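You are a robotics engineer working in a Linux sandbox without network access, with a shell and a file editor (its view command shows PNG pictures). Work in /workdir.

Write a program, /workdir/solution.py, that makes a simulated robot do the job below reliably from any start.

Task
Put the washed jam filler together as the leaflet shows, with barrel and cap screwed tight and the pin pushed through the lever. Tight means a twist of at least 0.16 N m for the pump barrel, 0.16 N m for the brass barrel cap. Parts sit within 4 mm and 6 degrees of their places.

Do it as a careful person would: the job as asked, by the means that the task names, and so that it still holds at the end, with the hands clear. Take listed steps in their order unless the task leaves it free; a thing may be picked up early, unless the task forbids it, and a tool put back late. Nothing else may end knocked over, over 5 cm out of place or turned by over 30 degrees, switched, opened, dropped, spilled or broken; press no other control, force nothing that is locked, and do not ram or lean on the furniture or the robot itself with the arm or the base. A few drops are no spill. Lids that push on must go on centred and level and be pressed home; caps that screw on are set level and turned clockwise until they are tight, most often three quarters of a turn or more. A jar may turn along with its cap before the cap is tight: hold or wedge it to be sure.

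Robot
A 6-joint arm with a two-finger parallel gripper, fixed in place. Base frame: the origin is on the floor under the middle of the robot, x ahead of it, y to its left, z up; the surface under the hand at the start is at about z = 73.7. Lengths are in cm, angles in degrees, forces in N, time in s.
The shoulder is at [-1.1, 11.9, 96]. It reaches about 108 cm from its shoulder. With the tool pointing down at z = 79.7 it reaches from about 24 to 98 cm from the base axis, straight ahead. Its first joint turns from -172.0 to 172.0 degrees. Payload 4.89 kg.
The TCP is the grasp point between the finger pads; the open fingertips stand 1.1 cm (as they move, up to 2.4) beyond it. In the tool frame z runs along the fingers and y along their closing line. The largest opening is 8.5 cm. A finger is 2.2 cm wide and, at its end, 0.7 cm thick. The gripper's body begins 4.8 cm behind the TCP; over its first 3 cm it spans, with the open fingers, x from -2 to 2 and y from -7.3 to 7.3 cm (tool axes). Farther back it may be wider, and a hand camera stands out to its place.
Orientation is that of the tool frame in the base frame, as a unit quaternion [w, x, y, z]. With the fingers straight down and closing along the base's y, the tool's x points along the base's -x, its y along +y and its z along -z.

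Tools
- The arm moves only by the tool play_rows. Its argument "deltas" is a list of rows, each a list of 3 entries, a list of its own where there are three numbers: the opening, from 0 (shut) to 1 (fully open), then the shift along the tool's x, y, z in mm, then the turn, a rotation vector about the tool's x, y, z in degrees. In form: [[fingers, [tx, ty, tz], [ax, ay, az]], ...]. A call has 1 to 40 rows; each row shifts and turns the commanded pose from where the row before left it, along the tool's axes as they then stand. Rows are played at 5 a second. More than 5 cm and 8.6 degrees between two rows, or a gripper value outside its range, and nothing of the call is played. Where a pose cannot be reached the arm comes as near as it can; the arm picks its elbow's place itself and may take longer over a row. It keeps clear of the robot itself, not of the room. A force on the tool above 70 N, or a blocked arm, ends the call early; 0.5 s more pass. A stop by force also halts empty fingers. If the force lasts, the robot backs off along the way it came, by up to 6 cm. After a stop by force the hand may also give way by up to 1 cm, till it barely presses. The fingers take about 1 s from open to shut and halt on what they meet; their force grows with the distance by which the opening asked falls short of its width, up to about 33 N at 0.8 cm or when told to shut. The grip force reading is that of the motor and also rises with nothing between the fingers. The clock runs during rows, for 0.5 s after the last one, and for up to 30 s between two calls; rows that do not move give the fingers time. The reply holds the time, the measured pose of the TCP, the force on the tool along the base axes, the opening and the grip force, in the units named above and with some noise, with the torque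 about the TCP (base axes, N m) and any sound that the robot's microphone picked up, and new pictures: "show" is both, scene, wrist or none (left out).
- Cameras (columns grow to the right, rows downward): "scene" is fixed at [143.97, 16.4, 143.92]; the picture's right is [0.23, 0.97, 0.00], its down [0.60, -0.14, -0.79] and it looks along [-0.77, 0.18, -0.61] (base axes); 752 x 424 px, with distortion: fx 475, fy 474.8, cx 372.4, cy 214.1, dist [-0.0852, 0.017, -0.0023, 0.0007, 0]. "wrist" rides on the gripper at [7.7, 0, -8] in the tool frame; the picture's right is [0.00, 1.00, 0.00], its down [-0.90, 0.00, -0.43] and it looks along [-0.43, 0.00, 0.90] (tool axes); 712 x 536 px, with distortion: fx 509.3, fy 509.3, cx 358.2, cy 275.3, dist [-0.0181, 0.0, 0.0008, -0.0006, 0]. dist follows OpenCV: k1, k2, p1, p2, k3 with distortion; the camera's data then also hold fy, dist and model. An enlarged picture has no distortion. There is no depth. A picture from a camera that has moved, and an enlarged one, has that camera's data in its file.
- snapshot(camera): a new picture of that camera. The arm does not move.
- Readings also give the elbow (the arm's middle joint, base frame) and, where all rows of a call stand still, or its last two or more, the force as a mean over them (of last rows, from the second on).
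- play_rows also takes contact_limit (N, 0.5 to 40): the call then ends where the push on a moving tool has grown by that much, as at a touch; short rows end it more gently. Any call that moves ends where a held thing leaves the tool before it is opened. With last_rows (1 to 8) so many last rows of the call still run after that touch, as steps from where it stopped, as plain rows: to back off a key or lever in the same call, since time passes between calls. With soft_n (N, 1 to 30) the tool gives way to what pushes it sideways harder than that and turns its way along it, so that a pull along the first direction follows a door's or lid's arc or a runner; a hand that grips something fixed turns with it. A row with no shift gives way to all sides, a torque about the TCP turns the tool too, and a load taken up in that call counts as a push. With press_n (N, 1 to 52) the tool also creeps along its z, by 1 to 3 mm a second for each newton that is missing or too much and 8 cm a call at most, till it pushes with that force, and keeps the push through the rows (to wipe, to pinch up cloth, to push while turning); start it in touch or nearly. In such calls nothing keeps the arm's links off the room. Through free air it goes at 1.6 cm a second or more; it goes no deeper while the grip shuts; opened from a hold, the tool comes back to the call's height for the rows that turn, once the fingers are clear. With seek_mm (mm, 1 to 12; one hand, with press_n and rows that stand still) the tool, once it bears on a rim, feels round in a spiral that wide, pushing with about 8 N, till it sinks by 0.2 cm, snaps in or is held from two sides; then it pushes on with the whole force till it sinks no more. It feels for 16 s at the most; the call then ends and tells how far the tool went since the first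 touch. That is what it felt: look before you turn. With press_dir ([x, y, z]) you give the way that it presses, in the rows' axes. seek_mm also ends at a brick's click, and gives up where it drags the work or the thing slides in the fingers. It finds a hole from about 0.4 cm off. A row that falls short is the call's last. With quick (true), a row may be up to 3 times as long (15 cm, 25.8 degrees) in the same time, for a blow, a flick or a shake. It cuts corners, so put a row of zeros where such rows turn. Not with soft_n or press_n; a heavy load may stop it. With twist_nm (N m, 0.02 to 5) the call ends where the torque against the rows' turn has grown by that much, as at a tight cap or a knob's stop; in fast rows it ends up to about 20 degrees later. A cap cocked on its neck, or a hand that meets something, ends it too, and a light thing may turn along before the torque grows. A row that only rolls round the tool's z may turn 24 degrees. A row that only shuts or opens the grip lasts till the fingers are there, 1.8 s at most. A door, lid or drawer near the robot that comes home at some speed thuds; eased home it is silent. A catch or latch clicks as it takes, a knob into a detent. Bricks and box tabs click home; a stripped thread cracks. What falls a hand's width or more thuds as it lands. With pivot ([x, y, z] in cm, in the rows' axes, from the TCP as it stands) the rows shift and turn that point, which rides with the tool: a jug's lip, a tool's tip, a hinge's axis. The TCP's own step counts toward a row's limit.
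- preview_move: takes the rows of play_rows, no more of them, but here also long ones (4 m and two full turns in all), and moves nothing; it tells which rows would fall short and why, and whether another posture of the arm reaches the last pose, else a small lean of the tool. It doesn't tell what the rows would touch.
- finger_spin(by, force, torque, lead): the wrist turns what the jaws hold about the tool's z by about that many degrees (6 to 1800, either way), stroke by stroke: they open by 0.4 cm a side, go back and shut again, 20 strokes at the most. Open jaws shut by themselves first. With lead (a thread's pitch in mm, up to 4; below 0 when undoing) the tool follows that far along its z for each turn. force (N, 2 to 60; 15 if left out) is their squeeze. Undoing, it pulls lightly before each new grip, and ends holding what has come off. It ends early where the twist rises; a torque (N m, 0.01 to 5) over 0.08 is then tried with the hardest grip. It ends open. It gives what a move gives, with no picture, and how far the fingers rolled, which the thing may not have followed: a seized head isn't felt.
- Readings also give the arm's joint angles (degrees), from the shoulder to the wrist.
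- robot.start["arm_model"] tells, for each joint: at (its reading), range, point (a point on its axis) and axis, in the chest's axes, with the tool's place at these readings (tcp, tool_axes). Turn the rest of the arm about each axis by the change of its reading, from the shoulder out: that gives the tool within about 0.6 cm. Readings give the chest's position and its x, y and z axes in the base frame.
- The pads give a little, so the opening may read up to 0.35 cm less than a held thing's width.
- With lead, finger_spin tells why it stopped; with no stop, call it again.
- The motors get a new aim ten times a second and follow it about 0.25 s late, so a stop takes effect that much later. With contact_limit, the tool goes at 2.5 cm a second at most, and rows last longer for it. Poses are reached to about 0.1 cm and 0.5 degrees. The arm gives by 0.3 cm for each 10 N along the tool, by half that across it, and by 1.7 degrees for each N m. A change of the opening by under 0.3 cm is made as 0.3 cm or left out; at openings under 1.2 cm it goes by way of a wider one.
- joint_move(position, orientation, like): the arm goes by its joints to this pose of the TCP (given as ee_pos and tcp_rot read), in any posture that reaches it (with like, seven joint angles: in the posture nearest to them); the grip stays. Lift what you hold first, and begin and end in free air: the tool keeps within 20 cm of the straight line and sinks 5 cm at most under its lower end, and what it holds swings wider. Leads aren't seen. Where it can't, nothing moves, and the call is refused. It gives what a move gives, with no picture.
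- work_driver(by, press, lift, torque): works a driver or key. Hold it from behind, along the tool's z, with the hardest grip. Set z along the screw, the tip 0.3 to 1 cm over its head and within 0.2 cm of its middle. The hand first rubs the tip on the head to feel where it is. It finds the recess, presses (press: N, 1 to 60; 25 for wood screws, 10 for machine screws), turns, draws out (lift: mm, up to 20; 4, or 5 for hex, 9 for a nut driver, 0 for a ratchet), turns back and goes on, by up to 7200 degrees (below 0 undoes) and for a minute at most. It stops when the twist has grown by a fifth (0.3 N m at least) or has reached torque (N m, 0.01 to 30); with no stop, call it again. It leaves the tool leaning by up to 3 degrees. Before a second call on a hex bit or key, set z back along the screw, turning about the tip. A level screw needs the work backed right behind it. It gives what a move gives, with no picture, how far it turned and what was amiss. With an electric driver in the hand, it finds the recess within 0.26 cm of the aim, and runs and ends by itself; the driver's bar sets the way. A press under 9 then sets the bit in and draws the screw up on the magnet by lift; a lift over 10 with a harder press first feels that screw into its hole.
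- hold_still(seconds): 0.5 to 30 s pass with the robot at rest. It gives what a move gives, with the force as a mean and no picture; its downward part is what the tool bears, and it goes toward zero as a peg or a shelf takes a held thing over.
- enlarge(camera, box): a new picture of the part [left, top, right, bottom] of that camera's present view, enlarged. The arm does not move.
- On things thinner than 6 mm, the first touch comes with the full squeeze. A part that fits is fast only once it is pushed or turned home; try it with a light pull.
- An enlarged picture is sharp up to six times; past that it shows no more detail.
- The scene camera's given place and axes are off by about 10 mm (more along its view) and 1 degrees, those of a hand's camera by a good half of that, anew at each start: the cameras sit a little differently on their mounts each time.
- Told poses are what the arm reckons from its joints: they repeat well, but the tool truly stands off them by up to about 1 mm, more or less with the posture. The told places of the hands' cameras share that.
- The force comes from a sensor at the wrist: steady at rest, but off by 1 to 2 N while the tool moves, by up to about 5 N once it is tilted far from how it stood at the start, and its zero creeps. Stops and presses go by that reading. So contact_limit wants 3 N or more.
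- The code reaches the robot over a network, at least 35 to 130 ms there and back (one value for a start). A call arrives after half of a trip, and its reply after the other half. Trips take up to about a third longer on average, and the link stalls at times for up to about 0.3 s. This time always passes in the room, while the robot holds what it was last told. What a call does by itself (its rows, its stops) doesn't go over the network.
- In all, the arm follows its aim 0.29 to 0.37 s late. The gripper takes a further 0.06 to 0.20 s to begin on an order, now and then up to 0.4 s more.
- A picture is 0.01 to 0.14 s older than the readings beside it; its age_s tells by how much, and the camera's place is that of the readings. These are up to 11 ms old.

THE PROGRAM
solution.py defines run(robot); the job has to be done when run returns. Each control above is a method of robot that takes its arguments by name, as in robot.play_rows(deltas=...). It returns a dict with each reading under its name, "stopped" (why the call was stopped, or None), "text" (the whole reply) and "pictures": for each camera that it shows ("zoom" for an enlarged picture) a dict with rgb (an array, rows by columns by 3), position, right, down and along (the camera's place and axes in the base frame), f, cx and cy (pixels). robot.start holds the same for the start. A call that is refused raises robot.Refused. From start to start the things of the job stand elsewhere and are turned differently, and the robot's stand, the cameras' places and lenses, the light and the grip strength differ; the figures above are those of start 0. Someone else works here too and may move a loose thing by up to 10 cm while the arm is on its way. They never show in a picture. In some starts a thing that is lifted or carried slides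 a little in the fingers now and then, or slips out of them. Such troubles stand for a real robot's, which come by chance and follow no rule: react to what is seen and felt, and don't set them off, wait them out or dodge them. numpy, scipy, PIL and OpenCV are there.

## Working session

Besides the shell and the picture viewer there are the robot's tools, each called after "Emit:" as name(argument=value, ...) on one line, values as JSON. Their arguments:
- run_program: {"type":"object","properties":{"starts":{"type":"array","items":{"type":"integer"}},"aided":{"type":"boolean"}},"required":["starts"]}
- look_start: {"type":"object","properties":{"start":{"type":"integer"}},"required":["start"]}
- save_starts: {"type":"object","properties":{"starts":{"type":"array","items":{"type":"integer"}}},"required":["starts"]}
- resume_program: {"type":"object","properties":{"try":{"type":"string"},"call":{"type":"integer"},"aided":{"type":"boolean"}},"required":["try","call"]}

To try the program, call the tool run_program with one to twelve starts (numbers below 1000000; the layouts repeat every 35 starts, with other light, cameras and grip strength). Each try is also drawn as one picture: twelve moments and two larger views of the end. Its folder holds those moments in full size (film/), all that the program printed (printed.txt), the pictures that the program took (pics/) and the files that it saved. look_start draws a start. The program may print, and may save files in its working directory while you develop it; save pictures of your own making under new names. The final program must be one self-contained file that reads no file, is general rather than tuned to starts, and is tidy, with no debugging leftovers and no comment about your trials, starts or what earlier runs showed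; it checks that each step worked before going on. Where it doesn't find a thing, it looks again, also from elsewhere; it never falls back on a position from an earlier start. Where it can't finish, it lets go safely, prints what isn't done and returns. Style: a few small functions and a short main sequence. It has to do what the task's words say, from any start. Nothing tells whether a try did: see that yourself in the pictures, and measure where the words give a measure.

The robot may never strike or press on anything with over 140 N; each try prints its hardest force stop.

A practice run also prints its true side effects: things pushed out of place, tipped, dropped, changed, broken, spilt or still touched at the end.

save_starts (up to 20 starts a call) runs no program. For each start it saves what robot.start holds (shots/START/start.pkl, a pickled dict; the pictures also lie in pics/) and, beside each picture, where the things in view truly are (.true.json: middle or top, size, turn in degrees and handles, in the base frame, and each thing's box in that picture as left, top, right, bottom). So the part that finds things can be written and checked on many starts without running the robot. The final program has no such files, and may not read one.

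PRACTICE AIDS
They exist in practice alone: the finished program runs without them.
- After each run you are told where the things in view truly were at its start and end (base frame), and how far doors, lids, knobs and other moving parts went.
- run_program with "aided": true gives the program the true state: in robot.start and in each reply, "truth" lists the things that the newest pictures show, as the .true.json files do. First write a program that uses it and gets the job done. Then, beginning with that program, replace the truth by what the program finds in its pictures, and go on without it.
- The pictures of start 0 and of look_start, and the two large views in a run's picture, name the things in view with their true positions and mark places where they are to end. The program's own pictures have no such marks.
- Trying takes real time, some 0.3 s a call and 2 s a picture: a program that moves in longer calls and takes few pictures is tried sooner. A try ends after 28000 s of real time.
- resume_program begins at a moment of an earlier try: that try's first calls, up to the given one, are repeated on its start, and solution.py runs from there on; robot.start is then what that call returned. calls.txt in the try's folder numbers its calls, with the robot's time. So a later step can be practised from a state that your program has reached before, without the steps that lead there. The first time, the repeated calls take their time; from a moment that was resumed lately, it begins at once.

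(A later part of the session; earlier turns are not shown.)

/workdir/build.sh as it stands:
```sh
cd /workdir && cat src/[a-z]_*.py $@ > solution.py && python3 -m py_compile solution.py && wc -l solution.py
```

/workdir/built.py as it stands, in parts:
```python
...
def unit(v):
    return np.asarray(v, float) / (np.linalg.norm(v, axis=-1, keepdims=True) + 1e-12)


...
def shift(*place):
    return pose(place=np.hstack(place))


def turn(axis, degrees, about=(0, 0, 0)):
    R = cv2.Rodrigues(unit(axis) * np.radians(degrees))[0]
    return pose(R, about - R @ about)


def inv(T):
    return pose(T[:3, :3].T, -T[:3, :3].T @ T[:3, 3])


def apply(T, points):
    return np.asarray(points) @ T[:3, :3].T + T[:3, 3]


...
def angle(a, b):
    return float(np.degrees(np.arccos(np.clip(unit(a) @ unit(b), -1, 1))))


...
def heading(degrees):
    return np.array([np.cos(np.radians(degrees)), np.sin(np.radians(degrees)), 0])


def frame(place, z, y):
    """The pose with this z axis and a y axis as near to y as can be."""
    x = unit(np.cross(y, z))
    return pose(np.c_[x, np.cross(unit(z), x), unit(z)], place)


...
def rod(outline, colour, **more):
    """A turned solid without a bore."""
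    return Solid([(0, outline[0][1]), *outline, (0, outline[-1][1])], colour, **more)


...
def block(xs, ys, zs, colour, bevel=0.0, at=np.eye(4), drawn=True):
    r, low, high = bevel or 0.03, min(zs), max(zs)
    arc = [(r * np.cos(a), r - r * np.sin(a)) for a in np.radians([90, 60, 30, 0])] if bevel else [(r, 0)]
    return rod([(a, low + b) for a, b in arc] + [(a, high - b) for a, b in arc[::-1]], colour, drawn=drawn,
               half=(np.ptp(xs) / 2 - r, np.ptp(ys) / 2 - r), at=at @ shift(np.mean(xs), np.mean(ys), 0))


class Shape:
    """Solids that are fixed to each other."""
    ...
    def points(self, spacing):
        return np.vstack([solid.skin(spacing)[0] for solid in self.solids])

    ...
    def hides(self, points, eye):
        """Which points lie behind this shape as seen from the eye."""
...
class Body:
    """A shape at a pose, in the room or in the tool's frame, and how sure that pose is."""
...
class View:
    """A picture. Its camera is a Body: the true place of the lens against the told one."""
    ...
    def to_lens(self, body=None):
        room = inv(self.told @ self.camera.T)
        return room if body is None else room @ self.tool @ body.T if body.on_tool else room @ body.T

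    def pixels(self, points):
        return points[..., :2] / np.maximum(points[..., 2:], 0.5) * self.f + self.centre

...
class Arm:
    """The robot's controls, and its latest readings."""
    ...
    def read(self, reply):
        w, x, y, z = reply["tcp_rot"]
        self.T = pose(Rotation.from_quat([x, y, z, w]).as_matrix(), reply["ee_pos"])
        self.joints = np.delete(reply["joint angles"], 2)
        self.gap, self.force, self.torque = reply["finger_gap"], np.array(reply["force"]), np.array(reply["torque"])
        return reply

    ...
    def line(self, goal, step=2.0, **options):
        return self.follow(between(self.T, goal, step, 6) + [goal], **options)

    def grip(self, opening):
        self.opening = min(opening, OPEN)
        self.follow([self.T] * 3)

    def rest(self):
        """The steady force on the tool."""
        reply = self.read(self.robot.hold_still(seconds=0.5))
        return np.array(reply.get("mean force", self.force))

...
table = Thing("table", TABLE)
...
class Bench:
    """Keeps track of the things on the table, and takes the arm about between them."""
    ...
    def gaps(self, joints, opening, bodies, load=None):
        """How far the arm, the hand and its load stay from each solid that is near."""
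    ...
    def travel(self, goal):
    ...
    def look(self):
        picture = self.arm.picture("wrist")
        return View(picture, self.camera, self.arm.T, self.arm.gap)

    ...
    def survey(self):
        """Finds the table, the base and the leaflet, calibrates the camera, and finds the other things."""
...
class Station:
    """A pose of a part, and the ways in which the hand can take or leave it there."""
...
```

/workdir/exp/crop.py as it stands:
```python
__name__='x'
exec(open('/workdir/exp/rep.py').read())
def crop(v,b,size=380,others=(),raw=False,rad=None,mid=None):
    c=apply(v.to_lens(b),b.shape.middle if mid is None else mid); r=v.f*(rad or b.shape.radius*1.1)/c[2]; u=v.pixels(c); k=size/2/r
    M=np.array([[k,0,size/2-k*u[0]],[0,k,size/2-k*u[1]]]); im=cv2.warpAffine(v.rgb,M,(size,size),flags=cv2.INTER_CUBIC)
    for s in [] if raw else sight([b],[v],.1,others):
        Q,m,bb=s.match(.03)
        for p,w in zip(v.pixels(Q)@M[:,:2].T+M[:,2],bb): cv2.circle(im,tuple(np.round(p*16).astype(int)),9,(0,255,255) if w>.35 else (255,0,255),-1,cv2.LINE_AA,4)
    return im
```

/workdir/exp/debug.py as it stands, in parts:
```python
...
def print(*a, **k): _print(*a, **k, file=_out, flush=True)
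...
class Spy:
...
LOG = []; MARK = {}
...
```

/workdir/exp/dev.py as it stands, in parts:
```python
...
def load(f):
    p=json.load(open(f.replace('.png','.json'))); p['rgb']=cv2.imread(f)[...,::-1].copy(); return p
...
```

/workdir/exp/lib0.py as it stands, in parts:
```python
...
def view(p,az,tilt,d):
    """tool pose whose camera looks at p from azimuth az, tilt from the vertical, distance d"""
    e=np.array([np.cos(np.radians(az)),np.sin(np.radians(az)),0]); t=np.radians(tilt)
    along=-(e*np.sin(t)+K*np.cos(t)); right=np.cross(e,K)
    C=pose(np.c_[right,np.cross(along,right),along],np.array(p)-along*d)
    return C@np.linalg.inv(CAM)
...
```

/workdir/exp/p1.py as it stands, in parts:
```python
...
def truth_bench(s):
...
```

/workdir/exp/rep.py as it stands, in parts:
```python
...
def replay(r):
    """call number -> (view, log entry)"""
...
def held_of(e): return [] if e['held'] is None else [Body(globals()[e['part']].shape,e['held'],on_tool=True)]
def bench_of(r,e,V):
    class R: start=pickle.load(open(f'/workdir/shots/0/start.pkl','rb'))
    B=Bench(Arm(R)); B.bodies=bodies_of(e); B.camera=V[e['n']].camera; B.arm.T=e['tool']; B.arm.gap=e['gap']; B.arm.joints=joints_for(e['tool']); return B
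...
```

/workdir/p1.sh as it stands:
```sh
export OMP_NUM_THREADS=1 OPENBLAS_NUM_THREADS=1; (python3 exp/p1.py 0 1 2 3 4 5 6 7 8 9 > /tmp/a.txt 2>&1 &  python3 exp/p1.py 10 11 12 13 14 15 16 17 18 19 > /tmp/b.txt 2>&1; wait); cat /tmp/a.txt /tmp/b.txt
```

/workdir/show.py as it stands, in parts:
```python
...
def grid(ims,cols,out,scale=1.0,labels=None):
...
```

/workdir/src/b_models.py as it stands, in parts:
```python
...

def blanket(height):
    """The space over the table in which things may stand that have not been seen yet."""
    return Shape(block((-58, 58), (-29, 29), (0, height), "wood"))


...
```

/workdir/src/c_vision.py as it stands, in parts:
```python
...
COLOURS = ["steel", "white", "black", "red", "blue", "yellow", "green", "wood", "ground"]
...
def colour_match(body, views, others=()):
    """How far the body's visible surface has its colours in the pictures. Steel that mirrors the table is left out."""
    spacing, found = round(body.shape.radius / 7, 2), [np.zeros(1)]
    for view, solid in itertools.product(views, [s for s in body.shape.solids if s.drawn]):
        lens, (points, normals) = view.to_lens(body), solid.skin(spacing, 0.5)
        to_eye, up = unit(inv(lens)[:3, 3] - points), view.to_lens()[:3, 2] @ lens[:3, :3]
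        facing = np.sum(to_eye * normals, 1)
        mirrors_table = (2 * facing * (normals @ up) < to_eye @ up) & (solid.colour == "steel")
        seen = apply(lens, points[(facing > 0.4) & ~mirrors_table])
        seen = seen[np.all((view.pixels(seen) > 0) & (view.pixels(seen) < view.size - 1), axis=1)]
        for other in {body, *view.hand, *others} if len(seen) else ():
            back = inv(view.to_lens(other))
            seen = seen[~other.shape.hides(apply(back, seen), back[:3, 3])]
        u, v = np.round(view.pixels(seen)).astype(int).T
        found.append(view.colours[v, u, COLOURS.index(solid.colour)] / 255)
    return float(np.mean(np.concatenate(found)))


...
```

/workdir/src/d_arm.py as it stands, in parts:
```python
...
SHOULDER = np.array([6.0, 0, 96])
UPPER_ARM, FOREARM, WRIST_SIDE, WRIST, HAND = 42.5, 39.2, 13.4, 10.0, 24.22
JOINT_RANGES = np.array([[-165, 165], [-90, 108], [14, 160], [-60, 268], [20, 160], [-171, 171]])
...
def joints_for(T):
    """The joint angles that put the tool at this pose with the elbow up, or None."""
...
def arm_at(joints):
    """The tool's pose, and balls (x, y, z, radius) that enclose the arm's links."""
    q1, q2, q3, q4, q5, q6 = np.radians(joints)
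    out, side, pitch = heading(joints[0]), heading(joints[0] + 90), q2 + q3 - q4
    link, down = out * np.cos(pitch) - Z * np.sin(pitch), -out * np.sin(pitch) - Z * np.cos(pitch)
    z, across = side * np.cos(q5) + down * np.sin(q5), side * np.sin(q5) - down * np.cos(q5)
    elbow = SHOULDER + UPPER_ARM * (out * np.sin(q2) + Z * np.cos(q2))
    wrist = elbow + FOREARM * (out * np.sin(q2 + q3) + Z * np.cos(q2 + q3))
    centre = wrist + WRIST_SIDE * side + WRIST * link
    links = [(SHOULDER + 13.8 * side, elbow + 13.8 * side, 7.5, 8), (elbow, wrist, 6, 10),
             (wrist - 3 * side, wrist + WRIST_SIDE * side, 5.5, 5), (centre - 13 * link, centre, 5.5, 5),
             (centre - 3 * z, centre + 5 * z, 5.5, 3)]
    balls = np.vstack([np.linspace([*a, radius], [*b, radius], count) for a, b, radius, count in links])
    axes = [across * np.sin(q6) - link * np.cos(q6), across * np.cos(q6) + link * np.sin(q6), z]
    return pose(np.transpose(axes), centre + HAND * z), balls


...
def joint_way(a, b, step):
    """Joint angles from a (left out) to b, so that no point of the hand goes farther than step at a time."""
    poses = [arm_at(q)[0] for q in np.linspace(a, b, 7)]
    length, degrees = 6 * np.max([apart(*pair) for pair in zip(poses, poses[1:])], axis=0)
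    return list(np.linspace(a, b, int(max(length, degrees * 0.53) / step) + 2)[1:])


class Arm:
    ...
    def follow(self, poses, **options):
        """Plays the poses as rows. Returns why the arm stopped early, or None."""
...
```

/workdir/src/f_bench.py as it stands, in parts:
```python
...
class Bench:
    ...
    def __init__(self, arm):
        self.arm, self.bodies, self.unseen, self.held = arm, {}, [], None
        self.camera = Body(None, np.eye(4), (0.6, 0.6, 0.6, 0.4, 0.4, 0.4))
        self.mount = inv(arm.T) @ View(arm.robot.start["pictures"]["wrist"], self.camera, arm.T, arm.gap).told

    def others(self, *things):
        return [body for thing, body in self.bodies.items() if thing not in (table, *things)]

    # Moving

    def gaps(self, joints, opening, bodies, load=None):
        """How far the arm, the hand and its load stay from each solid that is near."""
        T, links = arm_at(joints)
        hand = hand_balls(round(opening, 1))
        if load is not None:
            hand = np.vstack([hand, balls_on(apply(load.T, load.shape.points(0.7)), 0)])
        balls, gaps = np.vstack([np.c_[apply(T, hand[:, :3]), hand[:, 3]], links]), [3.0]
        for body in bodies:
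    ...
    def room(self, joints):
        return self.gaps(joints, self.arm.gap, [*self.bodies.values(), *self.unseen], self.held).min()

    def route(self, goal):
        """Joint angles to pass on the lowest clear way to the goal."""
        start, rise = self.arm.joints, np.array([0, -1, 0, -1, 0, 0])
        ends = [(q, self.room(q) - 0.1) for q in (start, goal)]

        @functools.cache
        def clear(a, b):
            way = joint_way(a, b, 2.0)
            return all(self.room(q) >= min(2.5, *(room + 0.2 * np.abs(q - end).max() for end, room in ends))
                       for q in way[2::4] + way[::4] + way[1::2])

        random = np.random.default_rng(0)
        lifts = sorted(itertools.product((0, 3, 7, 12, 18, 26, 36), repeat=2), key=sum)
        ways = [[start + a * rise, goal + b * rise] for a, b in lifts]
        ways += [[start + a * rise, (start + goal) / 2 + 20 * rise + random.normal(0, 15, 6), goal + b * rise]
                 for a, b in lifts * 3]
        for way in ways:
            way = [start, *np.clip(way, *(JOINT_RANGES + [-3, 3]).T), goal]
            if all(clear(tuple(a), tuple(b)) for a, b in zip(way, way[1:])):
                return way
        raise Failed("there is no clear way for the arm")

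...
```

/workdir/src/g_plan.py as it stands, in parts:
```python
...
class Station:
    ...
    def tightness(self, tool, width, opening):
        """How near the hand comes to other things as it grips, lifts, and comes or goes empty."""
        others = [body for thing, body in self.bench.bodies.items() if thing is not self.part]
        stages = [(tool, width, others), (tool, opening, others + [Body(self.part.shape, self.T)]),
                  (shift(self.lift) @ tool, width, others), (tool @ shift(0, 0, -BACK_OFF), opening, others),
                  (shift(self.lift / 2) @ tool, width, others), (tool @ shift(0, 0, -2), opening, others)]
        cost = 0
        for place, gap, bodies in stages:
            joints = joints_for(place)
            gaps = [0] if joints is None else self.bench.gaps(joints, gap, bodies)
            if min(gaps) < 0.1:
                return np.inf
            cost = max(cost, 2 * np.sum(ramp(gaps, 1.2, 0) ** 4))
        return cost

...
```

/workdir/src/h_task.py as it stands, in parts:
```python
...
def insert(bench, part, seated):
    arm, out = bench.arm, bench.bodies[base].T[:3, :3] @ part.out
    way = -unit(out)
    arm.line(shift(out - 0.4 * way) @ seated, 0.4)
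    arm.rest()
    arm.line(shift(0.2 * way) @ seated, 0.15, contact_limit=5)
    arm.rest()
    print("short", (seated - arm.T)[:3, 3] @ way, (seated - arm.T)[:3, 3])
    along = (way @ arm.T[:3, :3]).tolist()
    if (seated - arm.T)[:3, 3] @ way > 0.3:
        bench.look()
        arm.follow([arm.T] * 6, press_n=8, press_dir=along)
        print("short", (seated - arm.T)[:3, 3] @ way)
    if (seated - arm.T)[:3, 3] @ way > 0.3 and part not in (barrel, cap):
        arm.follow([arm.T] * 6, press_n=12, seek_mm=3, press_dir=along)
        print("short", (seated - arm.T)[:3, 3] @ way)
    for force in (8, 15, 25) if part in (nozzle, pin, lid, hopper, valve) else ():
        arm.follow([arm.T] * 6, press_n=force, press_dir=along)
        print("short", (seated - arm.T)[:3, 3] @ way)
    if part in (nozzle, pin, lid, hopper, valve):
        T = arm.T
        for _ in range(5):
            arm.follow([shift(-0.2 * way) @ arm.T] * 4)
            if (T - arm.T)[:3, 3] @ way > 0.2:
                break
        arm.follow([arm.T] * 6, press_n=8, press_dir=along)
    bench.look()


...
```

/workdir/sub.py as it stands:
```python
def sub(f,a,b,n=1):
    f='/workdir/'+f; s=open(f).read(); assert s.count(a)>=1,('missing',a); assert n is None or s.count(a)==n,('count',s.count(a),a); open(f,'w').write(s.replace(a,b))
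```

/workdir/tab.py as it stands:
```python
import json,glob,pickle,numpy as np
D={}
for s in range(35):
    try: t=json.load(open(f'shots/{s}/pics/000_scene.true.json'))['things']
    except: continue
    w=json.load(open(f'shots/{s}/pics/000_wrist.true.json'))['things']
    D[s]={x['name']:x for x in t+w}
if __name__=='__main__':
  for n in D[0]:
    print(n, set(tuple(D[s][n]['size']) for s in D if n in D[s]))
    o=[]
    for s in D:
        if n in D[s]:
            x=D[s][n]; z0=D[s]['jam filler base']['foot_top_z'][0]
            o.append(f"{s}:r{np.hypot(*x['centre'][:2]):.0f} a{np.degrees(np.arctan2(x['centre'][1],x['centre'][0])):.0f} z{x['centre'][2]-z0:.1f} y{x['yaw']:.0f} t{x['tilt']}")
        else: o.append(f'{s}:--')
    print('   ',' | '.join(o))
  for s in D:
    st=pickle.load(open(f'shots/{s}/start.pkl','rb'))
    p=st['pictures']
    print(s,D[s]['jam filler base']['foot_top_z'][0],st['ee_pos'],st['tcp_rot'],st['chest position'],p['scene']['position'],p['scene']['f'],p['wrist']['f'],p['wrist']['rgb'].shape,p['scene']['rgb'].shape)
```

View /workdir/v/a.png

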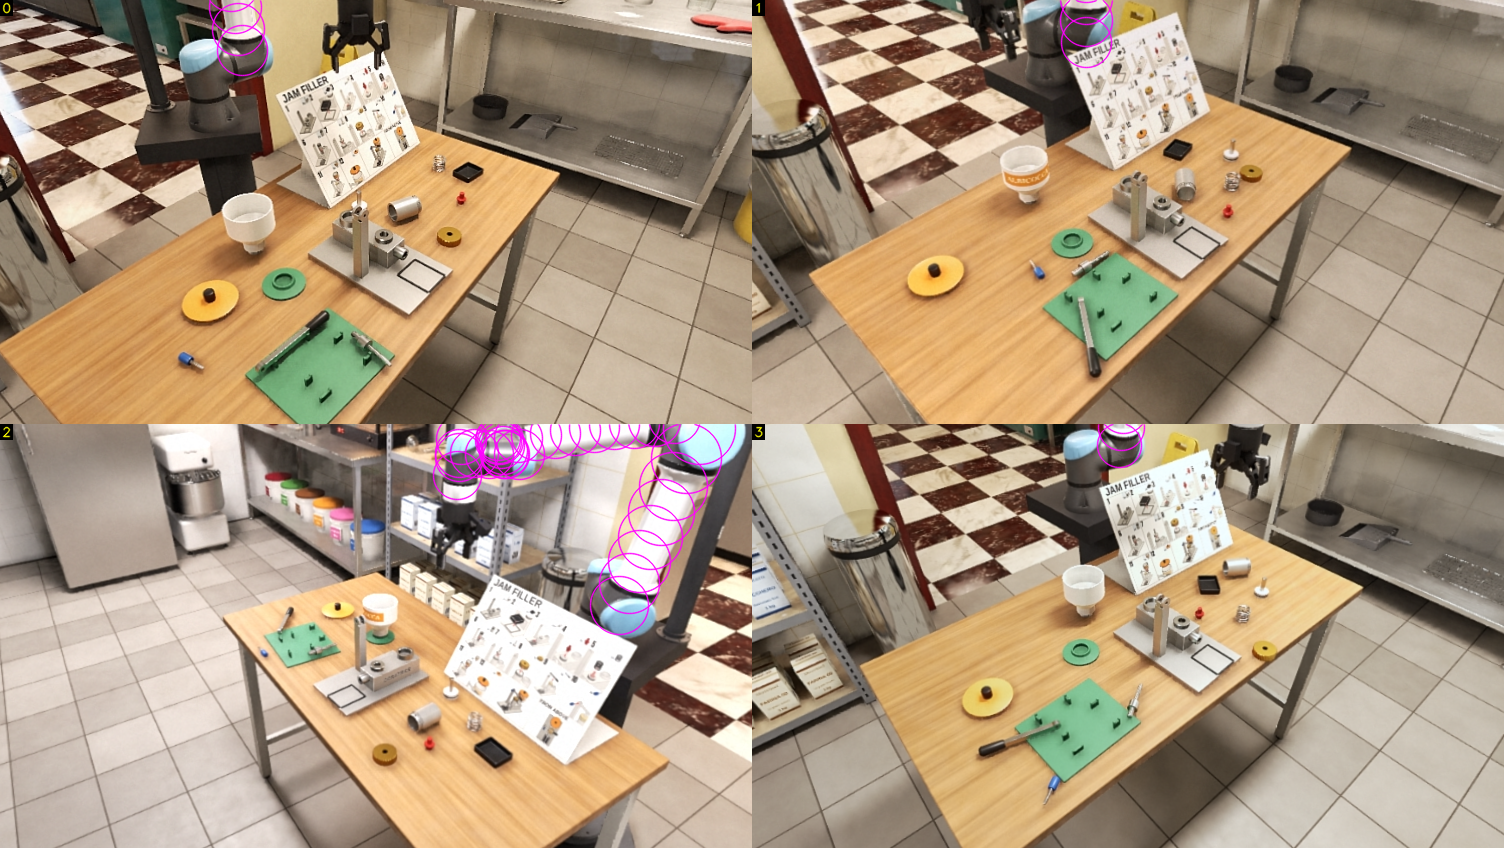

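```bash
cd /workdir && cat > /tmp/c.py <<'E'
exec(open('/workdir/exp/crop.py').read())
st=pickle.load(open(f'shots/0/start.pkl','rb'))
v=View(st['pictures']['scene'],Body(None,np.eye(4)),np.eye(4),8.5)
def hit(v,u,z):
    d=v.told[:3,:3]@np.r_[(np.array(u)-v.centre)/v.f,1]; return v.told[:3,3]+d*(z-v.told[2,3])/d[2]
m=hit(v,(161,106),79.7); print(m,hit(v,(212,118),79.7))
m=m-hit(v,(212,118),79.7)+[6,0,0]
ims=[]
for s in (0,1,5,7,9,15):
    st=pickle.load(open(f'shots/{s}/start.pkl','rb')); q=np.delete(st['joint angles'],2); print(q)
    v=View(st['pictures']['scene'],Body(None,np.eye(4)),np.eye(4),8.5); im=v.rgb.copy()
    P=apply(v.to_lens(),[m+z*Z for z in range(80,170,6)]+[[6,0,z] for z in (80,88,96)])
    for u,r in zip(v.pixels(P),2*v.f/P[:,2]): cv2.circle(im,tuple(u.astype(int)),int(r),(255,0,255),1,cv2.LINE_AA)
    ims.append(im)
grid(ims,3,'/workdir/v/a.png',.65)
E
python3 /tmp/c.py
```

```text
[ -4.72 -15.43  79.7 ] [ 7.47  0.19 79.7 ]
[ 30.7   1.4  99.8 101.1  90.   30.7]
[-60.6  -1.7  99.5  97.7  90.  -60.6]
[ 44.1  -7.9 107.   99.2  90.   44. ]
[ 76.4  18.5  88.5 107.   90.   76.4]
[ 19.9 -13.8 116.6 102.9  90.   19.8]
[ -8.1 -26.3 122.2  95.9  90.   -8. ]
```

View /workdir/v/a.png

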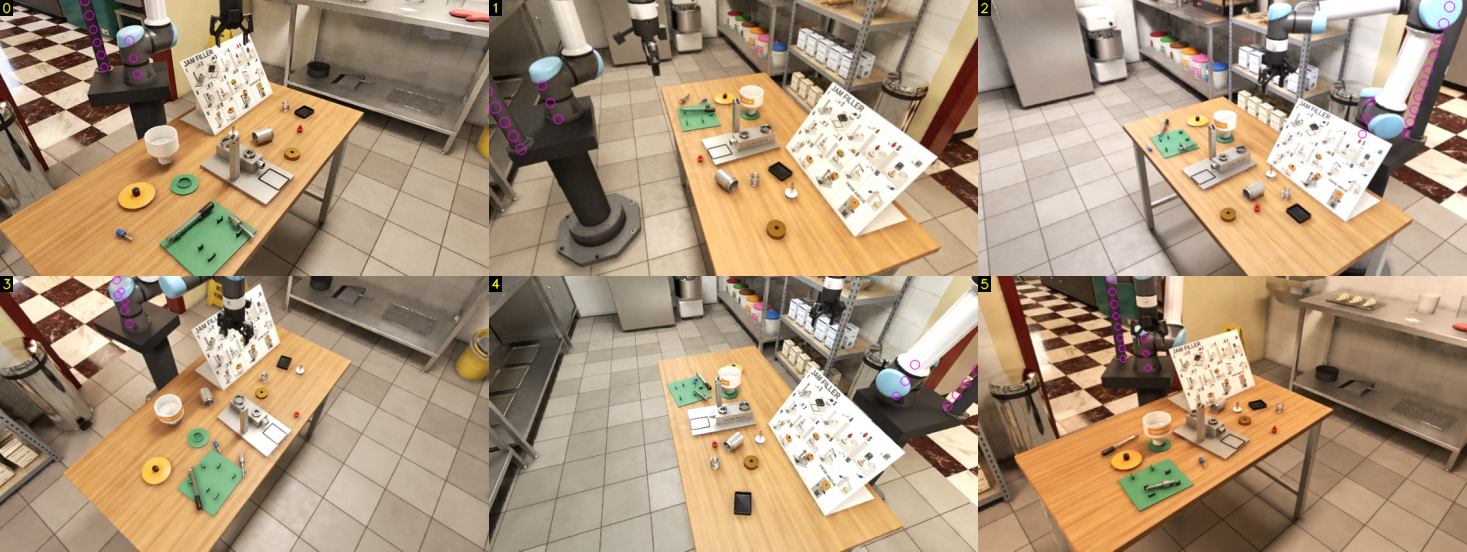

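```bash
cd /workdir && python3 - <<'E'
from sub import sub
sub('src/d_arm.py','''    links = [(SHOULDER + 13.8 * side, elbow + 13.8 * side, 7.5, 8), (elbow, wrist, 6, 10),
             (wrist - 3 * side, wrist + WRIST_SIDE * side, 5.5, 5), (centre - 13 * link, centre, 5.5, 5),
             (centre - 3 * z, centre + 5 * z, 5.5, 3)]
''','''    links = [(SHOULDER + 13.8 * side, elbow + 13.8 * side, 5.3, 16), (elbow + 2 * side, elbow + 15 * side, 6, 5),
             (elbow + 0.7 * side, wrist + 0.7 * side, 4.2, 15), (wrist - 2 * side, wrist + WRIST_SIDE * side, 4.6, 6),
             (centre - 12 * link, centre, 4.6, 5), (centre - 2 * z, centre + 5 * z, 4.6, 3)]
''')
sub('src/b_models.py','''def blanket(height):''','''# The plate that the arm stands on and the mast behind it, in the robot's frame.
PEDESTAL = Shape(block((-12, 17), (-21, 15), (70, 81), "black"), rod([(8, 81), (8, 104)], "black", at=shift(6, 0, 0)),
                 rod([(2.5, 81), (2.5, 170)], "black", at=shift(-6.3, -15.4, 0)))


def blanket(height):''')
sub('src/c_vision.py','''        mirrors_table = (2 * facing * (normals @ up) < to_eye @ up) & (solid.colour == "steel")
        seen = apply(lens, points[(facing > 0.4) & ~mirrors_table])
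        seen = seen[np.all((view.pixels(seen) > 0) & (view.pixels(seen) < view.size - 1), axis=1)]
        for other in {body, *view.hand, *others} if len(seen) else ():
            back = inv(view.to_lens(other))
            seen = seen[~other.shape.hides(apply(back, seen), back[:3, 3])]
        u, v = np.round(view.pixels(seen)).astype(int).T
        found.append(view.colours[v, u, COLOURS.index(solid.colour)] / 255)
''','''        mirrors_table = (2 * facing * (normals @ up) < to_eye @ up) & (solid.colour == "steel")
        seen = apply(lens, points)
        keep = (facing > 0.4) & np.all((view.pixels(seen) > 0) & (view.pixels(seen) < view.size - 1), axis=1)
        for other in {body, *view.hand, *others} if keep.any() else ():
            back = inv(view.to_lens(other))
            keep[keep] = ~other.shape.hides(apply(back, seen[keep]), back[:3, 3])
        u, v = np.round(view.pixels(seen[keep])).astype(int).T
        colours = view.colours[v, u] / 255
        found.append(np.maximum(colours[:, COLOURS.index(solid.colour)], 0.4 * colours[:, -1] * mirrors_table[keep]))
''')
sub('src/c_vision.py',' Steel that mirrors the table is left out.',' Steel may mirror the table.')
sub('src/f_bench.py','''    # Moving
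''','''    def obstacles(self, *things):
        return [self.bodies[table], Body(PEDESTAL, np.eye(4)), *self.others(*things), *self.unseen]

    # Moving
''')
sub('src/f_bench.py','[*self.bodies.values(), *self.unseen], self.held)','self.obstacles(), self.held)')
sub('src/f_bench.py','''        def clear(a, b):
            way = joint_way(a, b, 2.0)
            return all(self.room(q) >= min(2.5, *(room''','''        def clear(a, b, margin):
            way = joint_way(a, b, min(2.0, 1.5 * margin))
            return all(self.room(q) >= min(margin, *(room''')
sub('src/f_bench.py','''        for way in ways:
            way = [start, *np.clip(way, *(JOINT_RANGES + [-3, 3]).T), goal]
            if all(clear(tuple(a), tuple(b)) for''','''        for margin, way in itertools.product((2.5, 1.2, 0.5), ways):
            way = [start, *np.clip(way, *(JOINT_RANGES + [-3, 3]).T), goal]
            if all(clear(tuple(a), tuple(b), margin) for''')
sub('src/g_plan.py',"others = [body for thing, body in self.bench.bodies.items() if thing is not self.part]","others = self.bench.obstacles(self.part)")
sub('src/h_task.py','''    for force in (8, 15, 25) if part in (nozzle, pin, lid, hopper, valve) else ():''','''    for force in (8, 15, 25) if part in (lid, hopper) else (5, 10, 15) if part is pin else ():''')
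sub('src/h_task.py','''    if part in (nozzle, pin, lid, hopper, valve):
        T = arm.T''','''    if part in (pin, lid, hopper):
        arm.follow([arm.T] * 6, press_n=1, press_dir=along)
        T = arm.T''')
E
cat > /tmp/c.py <<'E'
exec(open('/workdir/exp/crop.py').read())
V,E=replay('013_start4'); n=max(E); B=bench_of('',E[n],V); B.held=held_of(E[n])[0]
B.arm.T=shift(4*Z)@B.arm.T; B.arm.joints=joints_for(B.arm.T)
T=arm_at([62,31,98,129,90,5])[0]; T[:3,3]=apply(B.bodies[base].T,[0,0,5.9+4.24+2.4]); g=joints_for(T)
print(B.room(B.arm.joints),B.room(g),[round(B.room(g+a*np.array([0,-1,0,-1,0,0])),1) for a in range(0,20,2)],[round(B.room(B.arm.joints+a*np.array([0,-1,0,-1,0,0])),1) for a in range(0,20,2)])
t=time.time(); print(np.array(B.route(g)),time.time()-t)
E
python3 /tmp/c.py; sh p1.sh
```

```text
0.5800223213862026 0.5800223213862026 [np.float64(0.6), np.float64(0.6), np.float64(0.6), np.float64(0.6), np.float64(0.6), np.float64(0.6), np.float64(0.6), np.float64(0.6), np.float64(0.6), np.float64(0.6)] [np.float64(0.6), np.float64(0.6), np.float64(0.6), np.float64(0.6), np.float64(0.6), np.float64(0.6), np.float64(0.6), np.float64(0.6), np.float64(0.6), np.float64(0.6)]
[[ 49.41  35.22  94.76 130.39  89.9   35.16]
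 [ 49.41  17.22  94.76 112.39  89.9   35.16]
 [ 61.69  26.25  96.99 123.24  90.     4.69]
 [ 61.69  29.25  96.99 126.24  90.     4.69]] 0.6056582927703857

 0: barrel 1s c2.6 t55 c1.7 t35 STOP | 
 1: barrel 1s c0.1 t0 c0.3 t0 STOP | cap 1s c2.3 t24 c2.0 t24 STOP | pin 1s c1.4 t0 c1.8 t0  | 
 2: barrel 1s c0.2 t0 c0.2 t0 STOP | 
 3: nozzle 2s c3.8 t15 c1.0 t0  | barrel 0s c1.6 t35 c2.3 t55 STOP | pin 4s c4.8 t45 c1.0 t0 STOP | hopper 0s c2.3 t48 c0.8 t15  | 
 4: barrel 0s c1.6 t35 c2.4 t55 STOP | 
 5: barrel 1s c2.0 t45 c2.2 t45 STOP | lever 65s Failed('there is no way to grip the lever') | pin 22s Failed('there is no way to grip the pin') | 
 6: barrel 1s c2.4 t35 c2.4 t55 STOP | 
 7: nozzle 2s c2.5 t20 c1.8 t14  | barrel 0s c2.5 t55 c1.6 t35 STOP | 
 8: barrel 0s c2.4 t55 c1.7 t35 STOP | lever 2s c2.9 t16 c1.2 t14  | pin 11s Failed('there is no way to grip the pin') | 
 9: barrel 1s c0.2 t0 c0.1 t0 STOP | 
 10: barrel 1s c0.1 t0 c0.3 t0 STOP | 
 11: barrel 0s c2.4 t55 c1.7 t35 STOP | pin 22s Failed('there is no way to grip the pin') | 
 12: barrel 0s c2.2 t45 c1.9 t45 STOP | lever 58s Failed('there is no way to grip the lever') | pin 22s Failed('there is no way to grip the pin') | 
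 13: barrel 1s c2.6 t35 c2.8 t55 STOP | lever 0s c1.6 t14 c1.6 t14  | 
 14: nozzle 5s c2.2 t28 c3.1 t31  | barrel 0s c1.8 t35 c2.4 t55 STOP | lever 60s Failed('there is no way to grip the lever') | pin 13s Failed('there is no way to grip the pin') | 
 15: barrel 1s c3.8 t45 c2.3 t45 STOP | pin 1s c1.4 t14 c2.0 t14  | 
 16: nozzle 4s c4.0 t20 c1.7 t14  | barrel 0s c1.7 t35 c2.4 t55 STOP | pin 23s Failed('there is no way to grip the pin') | 
 17: nozzle 2s c3.0 t15 c1.0 t0  | barrel 1s c0.2 t0 c0.2 t0 STOP | pin 2s c3.8 t28 c2.0 t28  | 
 18: barrel 0s c1.6 t35 c2.3 t55 STOP | lever 64s Failed('there is no way to grip the lever') | 
 19: nozzle 3s c2.6 t14 c1.2 t14  | barrel 0s c2.2 t45 c2.0 t45 STOP | lever 0s c2.0 t28 c1.8 t28  | pin 22s Failed('there is no way to grip the pin') | 
```

```bash
cd /workdir && python3 - <<'E'
from sub import sub
sub('src/b_models.py',''' rod([(8, 81), (8, 104)], "black", at=shift(6, 0, 0)),
                ''','')
E
cat > /tmp/c.py <<'E'
__name__='x'
exec(open('/workdir/exp/p1.py').read())
for s,part in [(5,pin),(5,lever),(8,pin),(11,pin),(12,pin),(12,lever),(14,pin),(14,lever),(19,pin),(16,pin),(3,pin)]:
    B=truth_bench(s); b=B.bodies[part]; m=b.middle; rad=unit((m-SHOULDER)*[1,1,0])
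    st=Station(B,part,b.T); res=[]
    for k,o in st.options.items():
        for e,tool in o:
            q=joints_for(tool); g=part.grips[k]
            res.append((round(min(B.gaps(q,g.width,[B.bodies[leaflet]])),1) if leaflet in B.bodies else 9,round(min(B.gaps(q,g.width,[B.bodies[table]])),1),round(min(B.gaps(q,g.width+.7,B.others(part,leaflet))),1),round(angle(tool[:3,2],-Z)),k,q.round()))
    res.sort(key=lambda r:-min(r[:3]))
    print(s,part.name,m,'r',np.linalg.norm((m-SHOULDER)[:2]).round(),'axis.rad',(b.T[:3,2]@rad).round(2),'leaf',B.bodies[leaflet].T[:3,3] if leaflet in B.bodies else None,len(res))
    for r in res[:3]: print('    ',*r)
E
python3 /tmp/c.py
```

```text
5 pin [68.5  74.1  74.48] r 97.0 axis.rad -0.56 leaf [ 4.7  33.7  74.67] 95
     -0.6 -0.1 2.0 33 2 [  40.   67.   55.  154.   81. -127.]
     -0.6 -0.1 2.0 33 3 [ 40.  67.  55. 154.  81.  53.]
     -0.6 -0.1 2.3 33 16 [  40.   67.   55.  154.   81. -128.]
5 lever [78.9  59.6  74.72] r 94.0 axis.rad 0.08 leaf [ 4.7  33.7  74.67] 72
     -2.5 -4.6 -3.8 90 140 [ 27.  91.  51. 232.  73.  90.]
     -2.5 -4.6 -3.8 90 141 [ 27.  91.  51. 232.  73. -90.]
     -0.3 -4.6 -2.5 90 142 [ 22.  92.  47. 229.  54.  90.]
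8 pin [78.7  75.1  75.08] r 105.0 axis.rad -0.95 leaf [ 4.2  36.2  75.27] 34
     1.0 -0.7 -1.4 64 22 [  27.   92.   20.  158.   39. -142.]
     1.0 -0.7 -1.4 64 23 [ 27.  92.  20. 158.  39.  38.]
     0.9 -0.7 -1.5 64 8 [  27.   92.   21.  159.   39. -142.]
11 pin [48.9  82.9  74.68] r 93.0 axis.rad -0.69 leaf [-5.2  35.4  74.87] 110
     1.1 0.1 2.9 20 16 [  54.   64.   54.  138.   87. -140.]
     1.1 0.1 2.9 20 17 [ 54.  64.  54. 138.  87.  40.]
     1.2 -0.0 2.4 20 2 [  54.   64.   55.  139.   87. -139.]
12 pin [55.4  85.2  74.78] r 98.0 axis.rad 0.19 leaf None 87
     9 0.1 2.1 20 18 [ 53.  81.  18. 117.  99.  73.]
     9 0.1 2.1 20 19 [  53.   81.   18.  117.   99. -107.]
     9 0.1 1.7 31 20 [ 57.  83.  18. 122. 114.  75.]
12 lever [69.7  78.1  75.02] r 101.0 axis.rad -0.89 leaf None 16
     9 0.8 3.0 42 164 [  47.   80.   32.  151.  105. -163.]
     9 0.8 3.0 42 165 [ 47.  80.  32. 151. 105.  17.]
     9 0.8 3.0 28 190 [  46.   77.   29.  133.  100. -160.]
14 pin [62.9  85.8  75.28] r 103.0 axis.rad 0.87 leaf [ 0.9  48.1  75.07] 24
     0.8 -0.1 -0.6 51 20 [ 41.  84.  29. 157.  61.  38.]
     0.8 -0.1 -0.6 51 21 [  41.   84.   29.  157.   61. -142.]
     0.7 -0.1 -0.7 51 6 [ 41.  84.  29. 157.  61.  38.]
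14 lever [70.7  75.1  75.12] r 99.0 axis.rad -0.27 leaf [ 0.9  48.1  75.07] 44
     3.0 -4.6 -3.9 90 142 [ 37.  97.  33. 221.  76. -90.]
     3.0 -4.6 -3.9 90 143 [ 37.  97.  33. 221.  76.  90.]
     3.0 -4.6 -0.5 90 148 [ 42.  98.  31. 219.  95. -90.]
19 pin [46.5  85.8  74.58] r 95.0 axis.rad -0.55 leaf [ 2.8  46.5  74.77] 110
     0.9 0.1 0.6 44 24 [  64.   70.   55.  161.  117. -127.]
     1.3 0.1 0.1 15 29 [ 53.  72.  34. 118.  80. -44.]
     2.6 0.1 1.2 15 14 [  55.   71.   37.  119.   80. -132.]
16 pin [36.9  71.9  75.58] r 78.0 axis.rad 0.63 leaf None 186
     9 0.5 0.5 0 14 [ 58.  54.  66. 120.  90. -60.]
     9 0.5 2.8 0 15 [ 58.  54.  66. 120.  90. 120.]
     9 0.5 2.6 14 16 [ 62.  59.  55. 105. 102. -56.]
3 pin [56.8  87.6  74.88] r 101.0 axis.rad -0.69 leaf None 64
     9 0.5 1.3 42 24 [ 43.  80.  29. 130.  53. 124.]
     9 0.5 1.3 42 25 [ 43.  80.  29. 130.  53. -56.]
     9 0.2 1.1 42 10 [ 43.  80.  29. 130.  53. 124.]
```

```bash
cd /workdir && cat > /tmp/c.py <<'E'
__name__='x'
exec(open('/workdir/exp/p1.py').read())
for s in range(20):
    B=truth_bench(s)
    if leaflet in B.bodies: print(s, apply(inv(B.bodies[table].T),B.bodies[leaflet].T[:3,3]).round(), apply(inv(B.bodies[table].T),SHOULDER).round(),end=' | ')
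print()
for s,part in [(5,pin),(5,lever),(8,pin),(14,pin),(14,lever),(11,pin),(19,pin)]:
    B=truth_bench(s); b=B.bodies[part]; m=b.middle; az=np.degrees(np.arctan2(*(m-SHOULDER)[1::-1]))
    print(s,part.name,'axis rel',((np.degrees(np.arctan2(b.T[1,2],b.T[0,2]))-az+90)%180-90).round())
    for tilt in (0,15,30,45,60):
        row=[]
        for a in (-90,-60,-30,0,30,60,90):
            z=heading(az+a)*np.sin(np.radians(tilt))-Z*np.cos(np.radians(tilt))
            q=joints_for(frame(m-2*z,z,heading(az+a+90)))
            row.append('    .' if q is None else f'{min(B.gaps(q,2,[B.bodies[leaflet]])):5.1f}')
        print('  ',f'{tilt:2d}',*row)
E
python3 /tmp/c.py
```

```text
0 [31. 21.  1.] [17. 63. 22.] | 5 [24. 19.  1.] [20. 53. 22.] | 6 [25. 16.  1.] [ 8. 54. 22.] | 7 [27. 18.  1.] [ 8. 70. 22.] | 8 [29. 20.  1.] [25. 56. 22.] | 11 [-32. -19.   1.] [-23. -55.  22.] | 13 [32. 16.  1.] [23. 56. 22.] | 14 [30. 15.  1.] [24. 63. 22.] | 15 [30. 22.  1.] [12. 55. 22.] | 19 [26. 21.  1.] [21. 67. 22.] | 
5 pin axis rel -56.0
    0     .     .     .     .     .     .     .
   15     .     .  -5.3  -4.5  -5.3     .     .
   30     .  -5.3  -2.7  -1.4  -1.9  -4.6     .
   45     .  -5.3  -3.1  -1.6  -1.7  -4.7     .
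   60     .  -4.7  -4.9  -3.6  -3.8  -4.8     .
5 lever axis rel -85.0
    0     .     .     .     .     .     .     .
   15     .  -4.4  -1.9  -0.9  -1.3  -3.7     .
   30     .  -3.3  -0.3   0.8   0.9  -1.0     .
   45     .  -4.3  -1.1   0.5   1.0  -0.3     .
   60     .  -5.1  -3.6  -1.5  -0.6  -0.2     .
8 pin axis rel -18.0
    0     .     .     .     .     .     .     .
   15     .     .     .     .     .     .     .
   30     .     .     .     .     .     .     .
   45     .     .  -5.0  -4.9  -2.5     .     .
   60     .     .  -5.1  -5.3  -0.8     .     .
14 pin axis rel -29.0
    0     .     .     .     .     .     .     .
   15     .     .     .     .     .     .     .
   30     .     .     .  -4.3     .     .     .
   45     .     .  -5.9  -2.0   0.5     .     .
   60     .     .  -5.2  -3.5   2.1     .     .
14 lever axis rel -74.0
    0     .     .     .     .     .     .     .
   15     .     .     .     .     .     .     .
   30     .     .   0.2   3.0   3.0     .     .
   45     .     .  -0.2   3.0   3.0   3.0     .
   60     .     .  -3.9   3.0   3.0   3.0     .
11 pin axis rel -47.0
    0     .     .     .     .     .     .     .
   15     .  -3.5  -1.4  -0.6  -1.1  -3.1     .
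   30     .  -2.4   0.2   1.2   0.8  -1.4     .
   45     .  -3.3  -0.6   0.6   0.5  -1.3     .
   60     .  -4.6  -3.1  -1.7  -1.9  -2.4     .
19 pin axis rel -57.0
    0     .     .     .     .     .     .     .
   15     .  -4.3   0.8   2.3   1.2  -3.8     .
   30     .  -1.0   3.0   3.0   3.0   0.4     .
   45     .  -2.1   1.3   3.0   3.0   0.6     .
   60     .  -5.9  -1.7   1.5   0.6  -0.8     .
```

```bash
cd /workdir && python3 - <<'E'
import pickle
s=pickle.load(open('shots/8/start.pkl','rb'))
m=s['arm_model']
for k,v in m.items():
    if k=='joints':
        for j in v: print(j)
    else: print(k,v)
print(s['joint angles'])
E
```

```text
at [76.71, 11.53, 0.0, 93.06, 104.64, 90.1, 76.75]
range [[-170.0, 170.0], [-95.0, 112.0], [0.0, 0.0], [2.0, 164.0], [-66.0, 273.0], [-170.0, 170.0], [-175.0, 175.0]]
point [[6.0, 0.0, 0.0], [-7.43, 3.17, 0.0], [-7.43, 3.17, 0.0], [7.27, 8.43, 41.64], [16.0, 45.35, 31.77], [3.64, 48.27, 31.77], [5.95, 58.01, 21.78]]
axis [[0.0, 0.0, 1.0], [-0.9732, 0.2299, 0.0], [0.0, 0.0, 0.0], [-0.9732, 0.2299, 0.0], [0.9732, -0.2299, 0.0], [-0.2299, -0.9732, -0.001], [0.0019, 0.0006, -1.0]]
slides [False, False, False, False, False, False, False]
tcp [5.98, 58.01, 7.58]
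tool_axes [[-1.0, 0.0008, -0.0019], [0.0008, 1.0, 0.0006], [0.0019, 0.0006, -1.0]]
[76.7, 11.5, 0.0, 93.1, 104.6, 90.1, 76.8]
```

```bash
cd /workdir && python3 - <<'E'
from tab import D
for k in ('jam filler leaflet','green drying rack','jam filler base','pivot pin'): print(D[8].get(k))
E
cat > exp/leaf.py <<'E'


def run(robot):
    robot = Spy(robot)
    bench = Bench(Arm(robot)); arm = bench.arm
    bench.survey()
    L = bench.bodies[leaflet].T
    board = L @ shift(0, -9.65, 0.55) @ turn(X, 60)
    opts = [board @ shift(0, 30.1 + 0.3, -0.2) @ turn(X, 90) @ turn(Z, f) for f in (0, 180)]
    print([joints_for(o) for o in opts])
    T = min([o for o in opts if joints_for(o) is not None], key=lambda o: abs(joints_for(o)[5]))
    bench.travel(T @ shift(0, 0, -6)); arm.grip(4); bench.look()
    arm.line(T, 0.5, contact_limit=5); bench.look(); arm.rest()
    arm.grip(0); arm.rest()
    for k in range(4):
        arm.line(shift(0.25 * Z) @ arm.T, 0.2, contact_limit=10); arm.rest()
    bench.look()
    robot.snapshot(camera='scene')
    arm.line(shift(3 * L[:3, 0]) @ arm.T, 0.3, contact_limit=6); arm.rest()
    bench.look()
    arm.line(shift(-1 * Z) @ arm.T, 0.2, contact_limit=6); arm.rest()
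    arm.grip(4); arm.line(arm.T @ shift(0, 0, -6)); bench.look()
    pickle.dump(LOG, open('log.pkl', 'wb'))
E
./build.sh exp/debug.py exp/leaf.py
```

```text
{'name': 'jam filler leaflet', 'centre': [4.2, 36.2, 87.5], 'size': [42.0, 19.3, 26.5], 'yaw': 177.0, 'tilt': 0, 'foot_top_z': [74.3, 100.8], 'box': [-8, -3, 216, 532]}
None
{'name': 'jam filler base', 'centre': [33.5, 65.5, 83.4], 'size': [16.0, 27.7, 18.3], 'yaw': 180.0, 'tilt': 0, 'foot_top_z': [74.3, 92.6], 'box': [295, 373, 605, 555]}
{'name': 'pivot pin', 'centre': [78.7, 75.1, 75.1], 'size': [1.6, 5.4, 1.6], 'yaw': -62.0, 'tilt': 34, 'foot_top_z': [74.0, 76.2]}
1421 solution.py
```

Emit:
run_program(starts=[8], aided=true)

```text
start 8: the program crashed; ended at 61 s after 30 calls; force stops 0; side effects: none; picture: runs/014_start8/film.png
truly, at the start (base frame, cm): jam filler base middle [33.5, 65.5, 83.4], turned 180.0 degrees; black drip pan middle [8.0, 55.9, 75.2], turned 137.0 degrees; filling nozzle middle [53.0, 71.2, 75.4], turned -62.0 degrees; red valve middle [20.5, 62.5, 75.9], turned 60.0 degrees; pump spring middle [13.0, 70.8, 76.1], turned -23.0 degrees; white piston middle [0.4, 68.4, 77.1], turned -161.0 degrees; pump lever middle [76.2, 62.1, 75.6], turned -21.0 degrees; pivot pin middle [78.7, 75.1, 75.1], turned -62.0 degrees; jam hopper middle [40.7, 40.3, 80.3], turned -22.0 degrees; orange hopper lid middle [75.1, 47.9, 75.9], turned -172.0 degrees; pump barrel middle [-3.2, 57.3, 76.7], turned 146.0 degrees; brass barrel cap middle [19.9, 82.0, 75.1], turned -43.0 degrees; jam filler leaflet middle [4.2, 36.2, 87.5], turned 177.0 degrees
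truly, at the end (base frame, cm): jam filler base middle [33.5, 65.5, 83.4], turned 180.0 degrees; black drip pan middle [8.0, 55.9, 75.2], turned 137.0 degrees; filling nozzle middle [53.0, 71.2, 75.4], turned -62.0 degrees; red valve middle [20.5, 62.5, 75.9], turned 60.0 degrees; pump spring middle [13.0, 70.8, 76.1], turned -23.0 degrees; white piston middle [0.4, 68.4, 77.1], turned -161.0 degrees; pump lever middle [76.2, 62.1, 75.6], turned -21.0 degrees; pivot pin middle [78.7, 75.1, 75.1], turned -62.0 degrees; jam hopper middle [40.7, 40.3, 80.3], turned -22.0 degrees; orange hopper lid middle [75.1, 47.9, 75.9], turned -172.0 degrees; pump barrel middle [-3.2, 57.3, 76.7], turned 146.0 degrees; brass barrel cap middle [19.9, 82.0, 75.1], turned -43.0 degrees; green hopper stand middle [51.3, 50.9, 75.0], turned 176.0 degrees; green drying rack middle [65.7, 67.1, 75.6], turned 179.0 degrees; jam filler leaflet middle [4.2, 36.2, 87.5], turned 177.0 degrees
Traceback (most recent call last):
  File "solution.py", line 1409, in run
    T = min([o for o in opts if joints_for(o) is not None], key=lambda o: abs(joints_for(o)[5]))
ValueError: min() iterable argument is empty
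```

```bash
cd /workdir && python3 - <<'E'
s=open('exp/leaf.py').read()
a=s.index('    opts ='); b=s.index('    bench.travel(T @')
s=s[:a]+'''    opts = [(abs(x) + abs(l) / 10, x, l, board @ shift(x, 30.1 - 2, -0.2) @ turn(Z, l) @ shift(0, 2.3, 0) @ turn(X, 90) @ turn(Z, f)) for f in (0, 180) for x in range(-18, 19, 3) for l in range(-60, 61, 15)]
    opts = [o for o in opts if all(joints_for(p) is not None and min(bench.gaps(joints_for(p), 4, bench.obstacles())) > 0.5 for p in (o[3], o[3] @ shift(0, 0, -6), shift(3 * L[:3, 0]) @ o[3]))]
    opts.sort(key=lambda o: o[0]); print([(o[1:3], joints_for(o[3]).round()) for o in opts[:5]])
    T = opts[0][3]
'''+s[b:]
open('exp/leaf.py','w').write(s)
E
./build.sh exp/debug.py exp/leaf.py
```

```text
1422 solution.py
```

Emit:
run_program(starts=[8], aided=true)

```text
start 8: the program ran to its end; ended at 115 s after 56 calls; force stops 0; side effects: none; picture: runs/015_start8/film.png
truly, at the start (base frame, cm): jam filler base middle [33.5, 65.5, 83.4], turned 180.0 degrees; black drip pan middle [8.0, 55.9, 75.2], turned 137.0 degrees; filling nozzle middle [53.0, 71.2, 75.4], turned -62.0 degrees; red valve middle [20.5, 62.5, 75.9], turned 60.0 degrees; pump spring middle [13.0, 70.8, 76.1], turned -23.0 degrees; white piston middle [0.4, 68.4, 77.1], turned -161.0 degrees; pump lever middle [76.2, 62.1, 75.6], turned -21.0 degrees; pivot pin middle [78.7, 75.1, 75.1], turned -62.0 degrees; jam hopper middle [40.7, 40.3, 80.3], turned -22.0 degrees; orange hopper lid middle [75.1, 47.9, 75.9], turned -172.0 degrees; pump barrel middle [-3.2, 57.3, 76.7], turned 146.0 degrees; brass barrel cap middle [19.9, 82.0, 75.1], turned -43.0 degrees; jam filler leaflet middle [4.2, 36.2, 87.5], turned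 177.0 degrees
truly, at the end (base frame, cm): jam filler base middle [33.5, 65.5, 83.4], turned 180.0 degrees; black drip pan middle [8.0, 55.9, 75.2], turned 137.0 degrees; filling nozzle middle [53.0, 71.2, 75.4], turned -62.0 degrees; red valve middle [20.5, 62.5, 75.9], turned 60.0 degrees; pump spring middle [13.0, 70.8, 76.1], turned -23.0 degrees; white piston middle [0.4, 68.4, 77.1], turned -161.0 degrees; pump lever middle [76.2, 62.1, 75.6], turned -21.0 degrees; pivot pin middle [78.7, 75.1, 75.1], turned -62.0 degrees; jam hopper middle [40.7, 40.3, 80.3], turned -22.0 degrees; orange hopper lid middle [75.1, 47.9, 75.9], turned -172.0 degrees; pump barrel middle [-3.2, 57.3, 76.7], turned 146.0 degrees; brass barrel cap middle [19.9, 82.0, 75.1], turned -43.0 degrees; jam filler leaflet middle [1.2, 36.4, 87.5], turned 177.0 degrees
```

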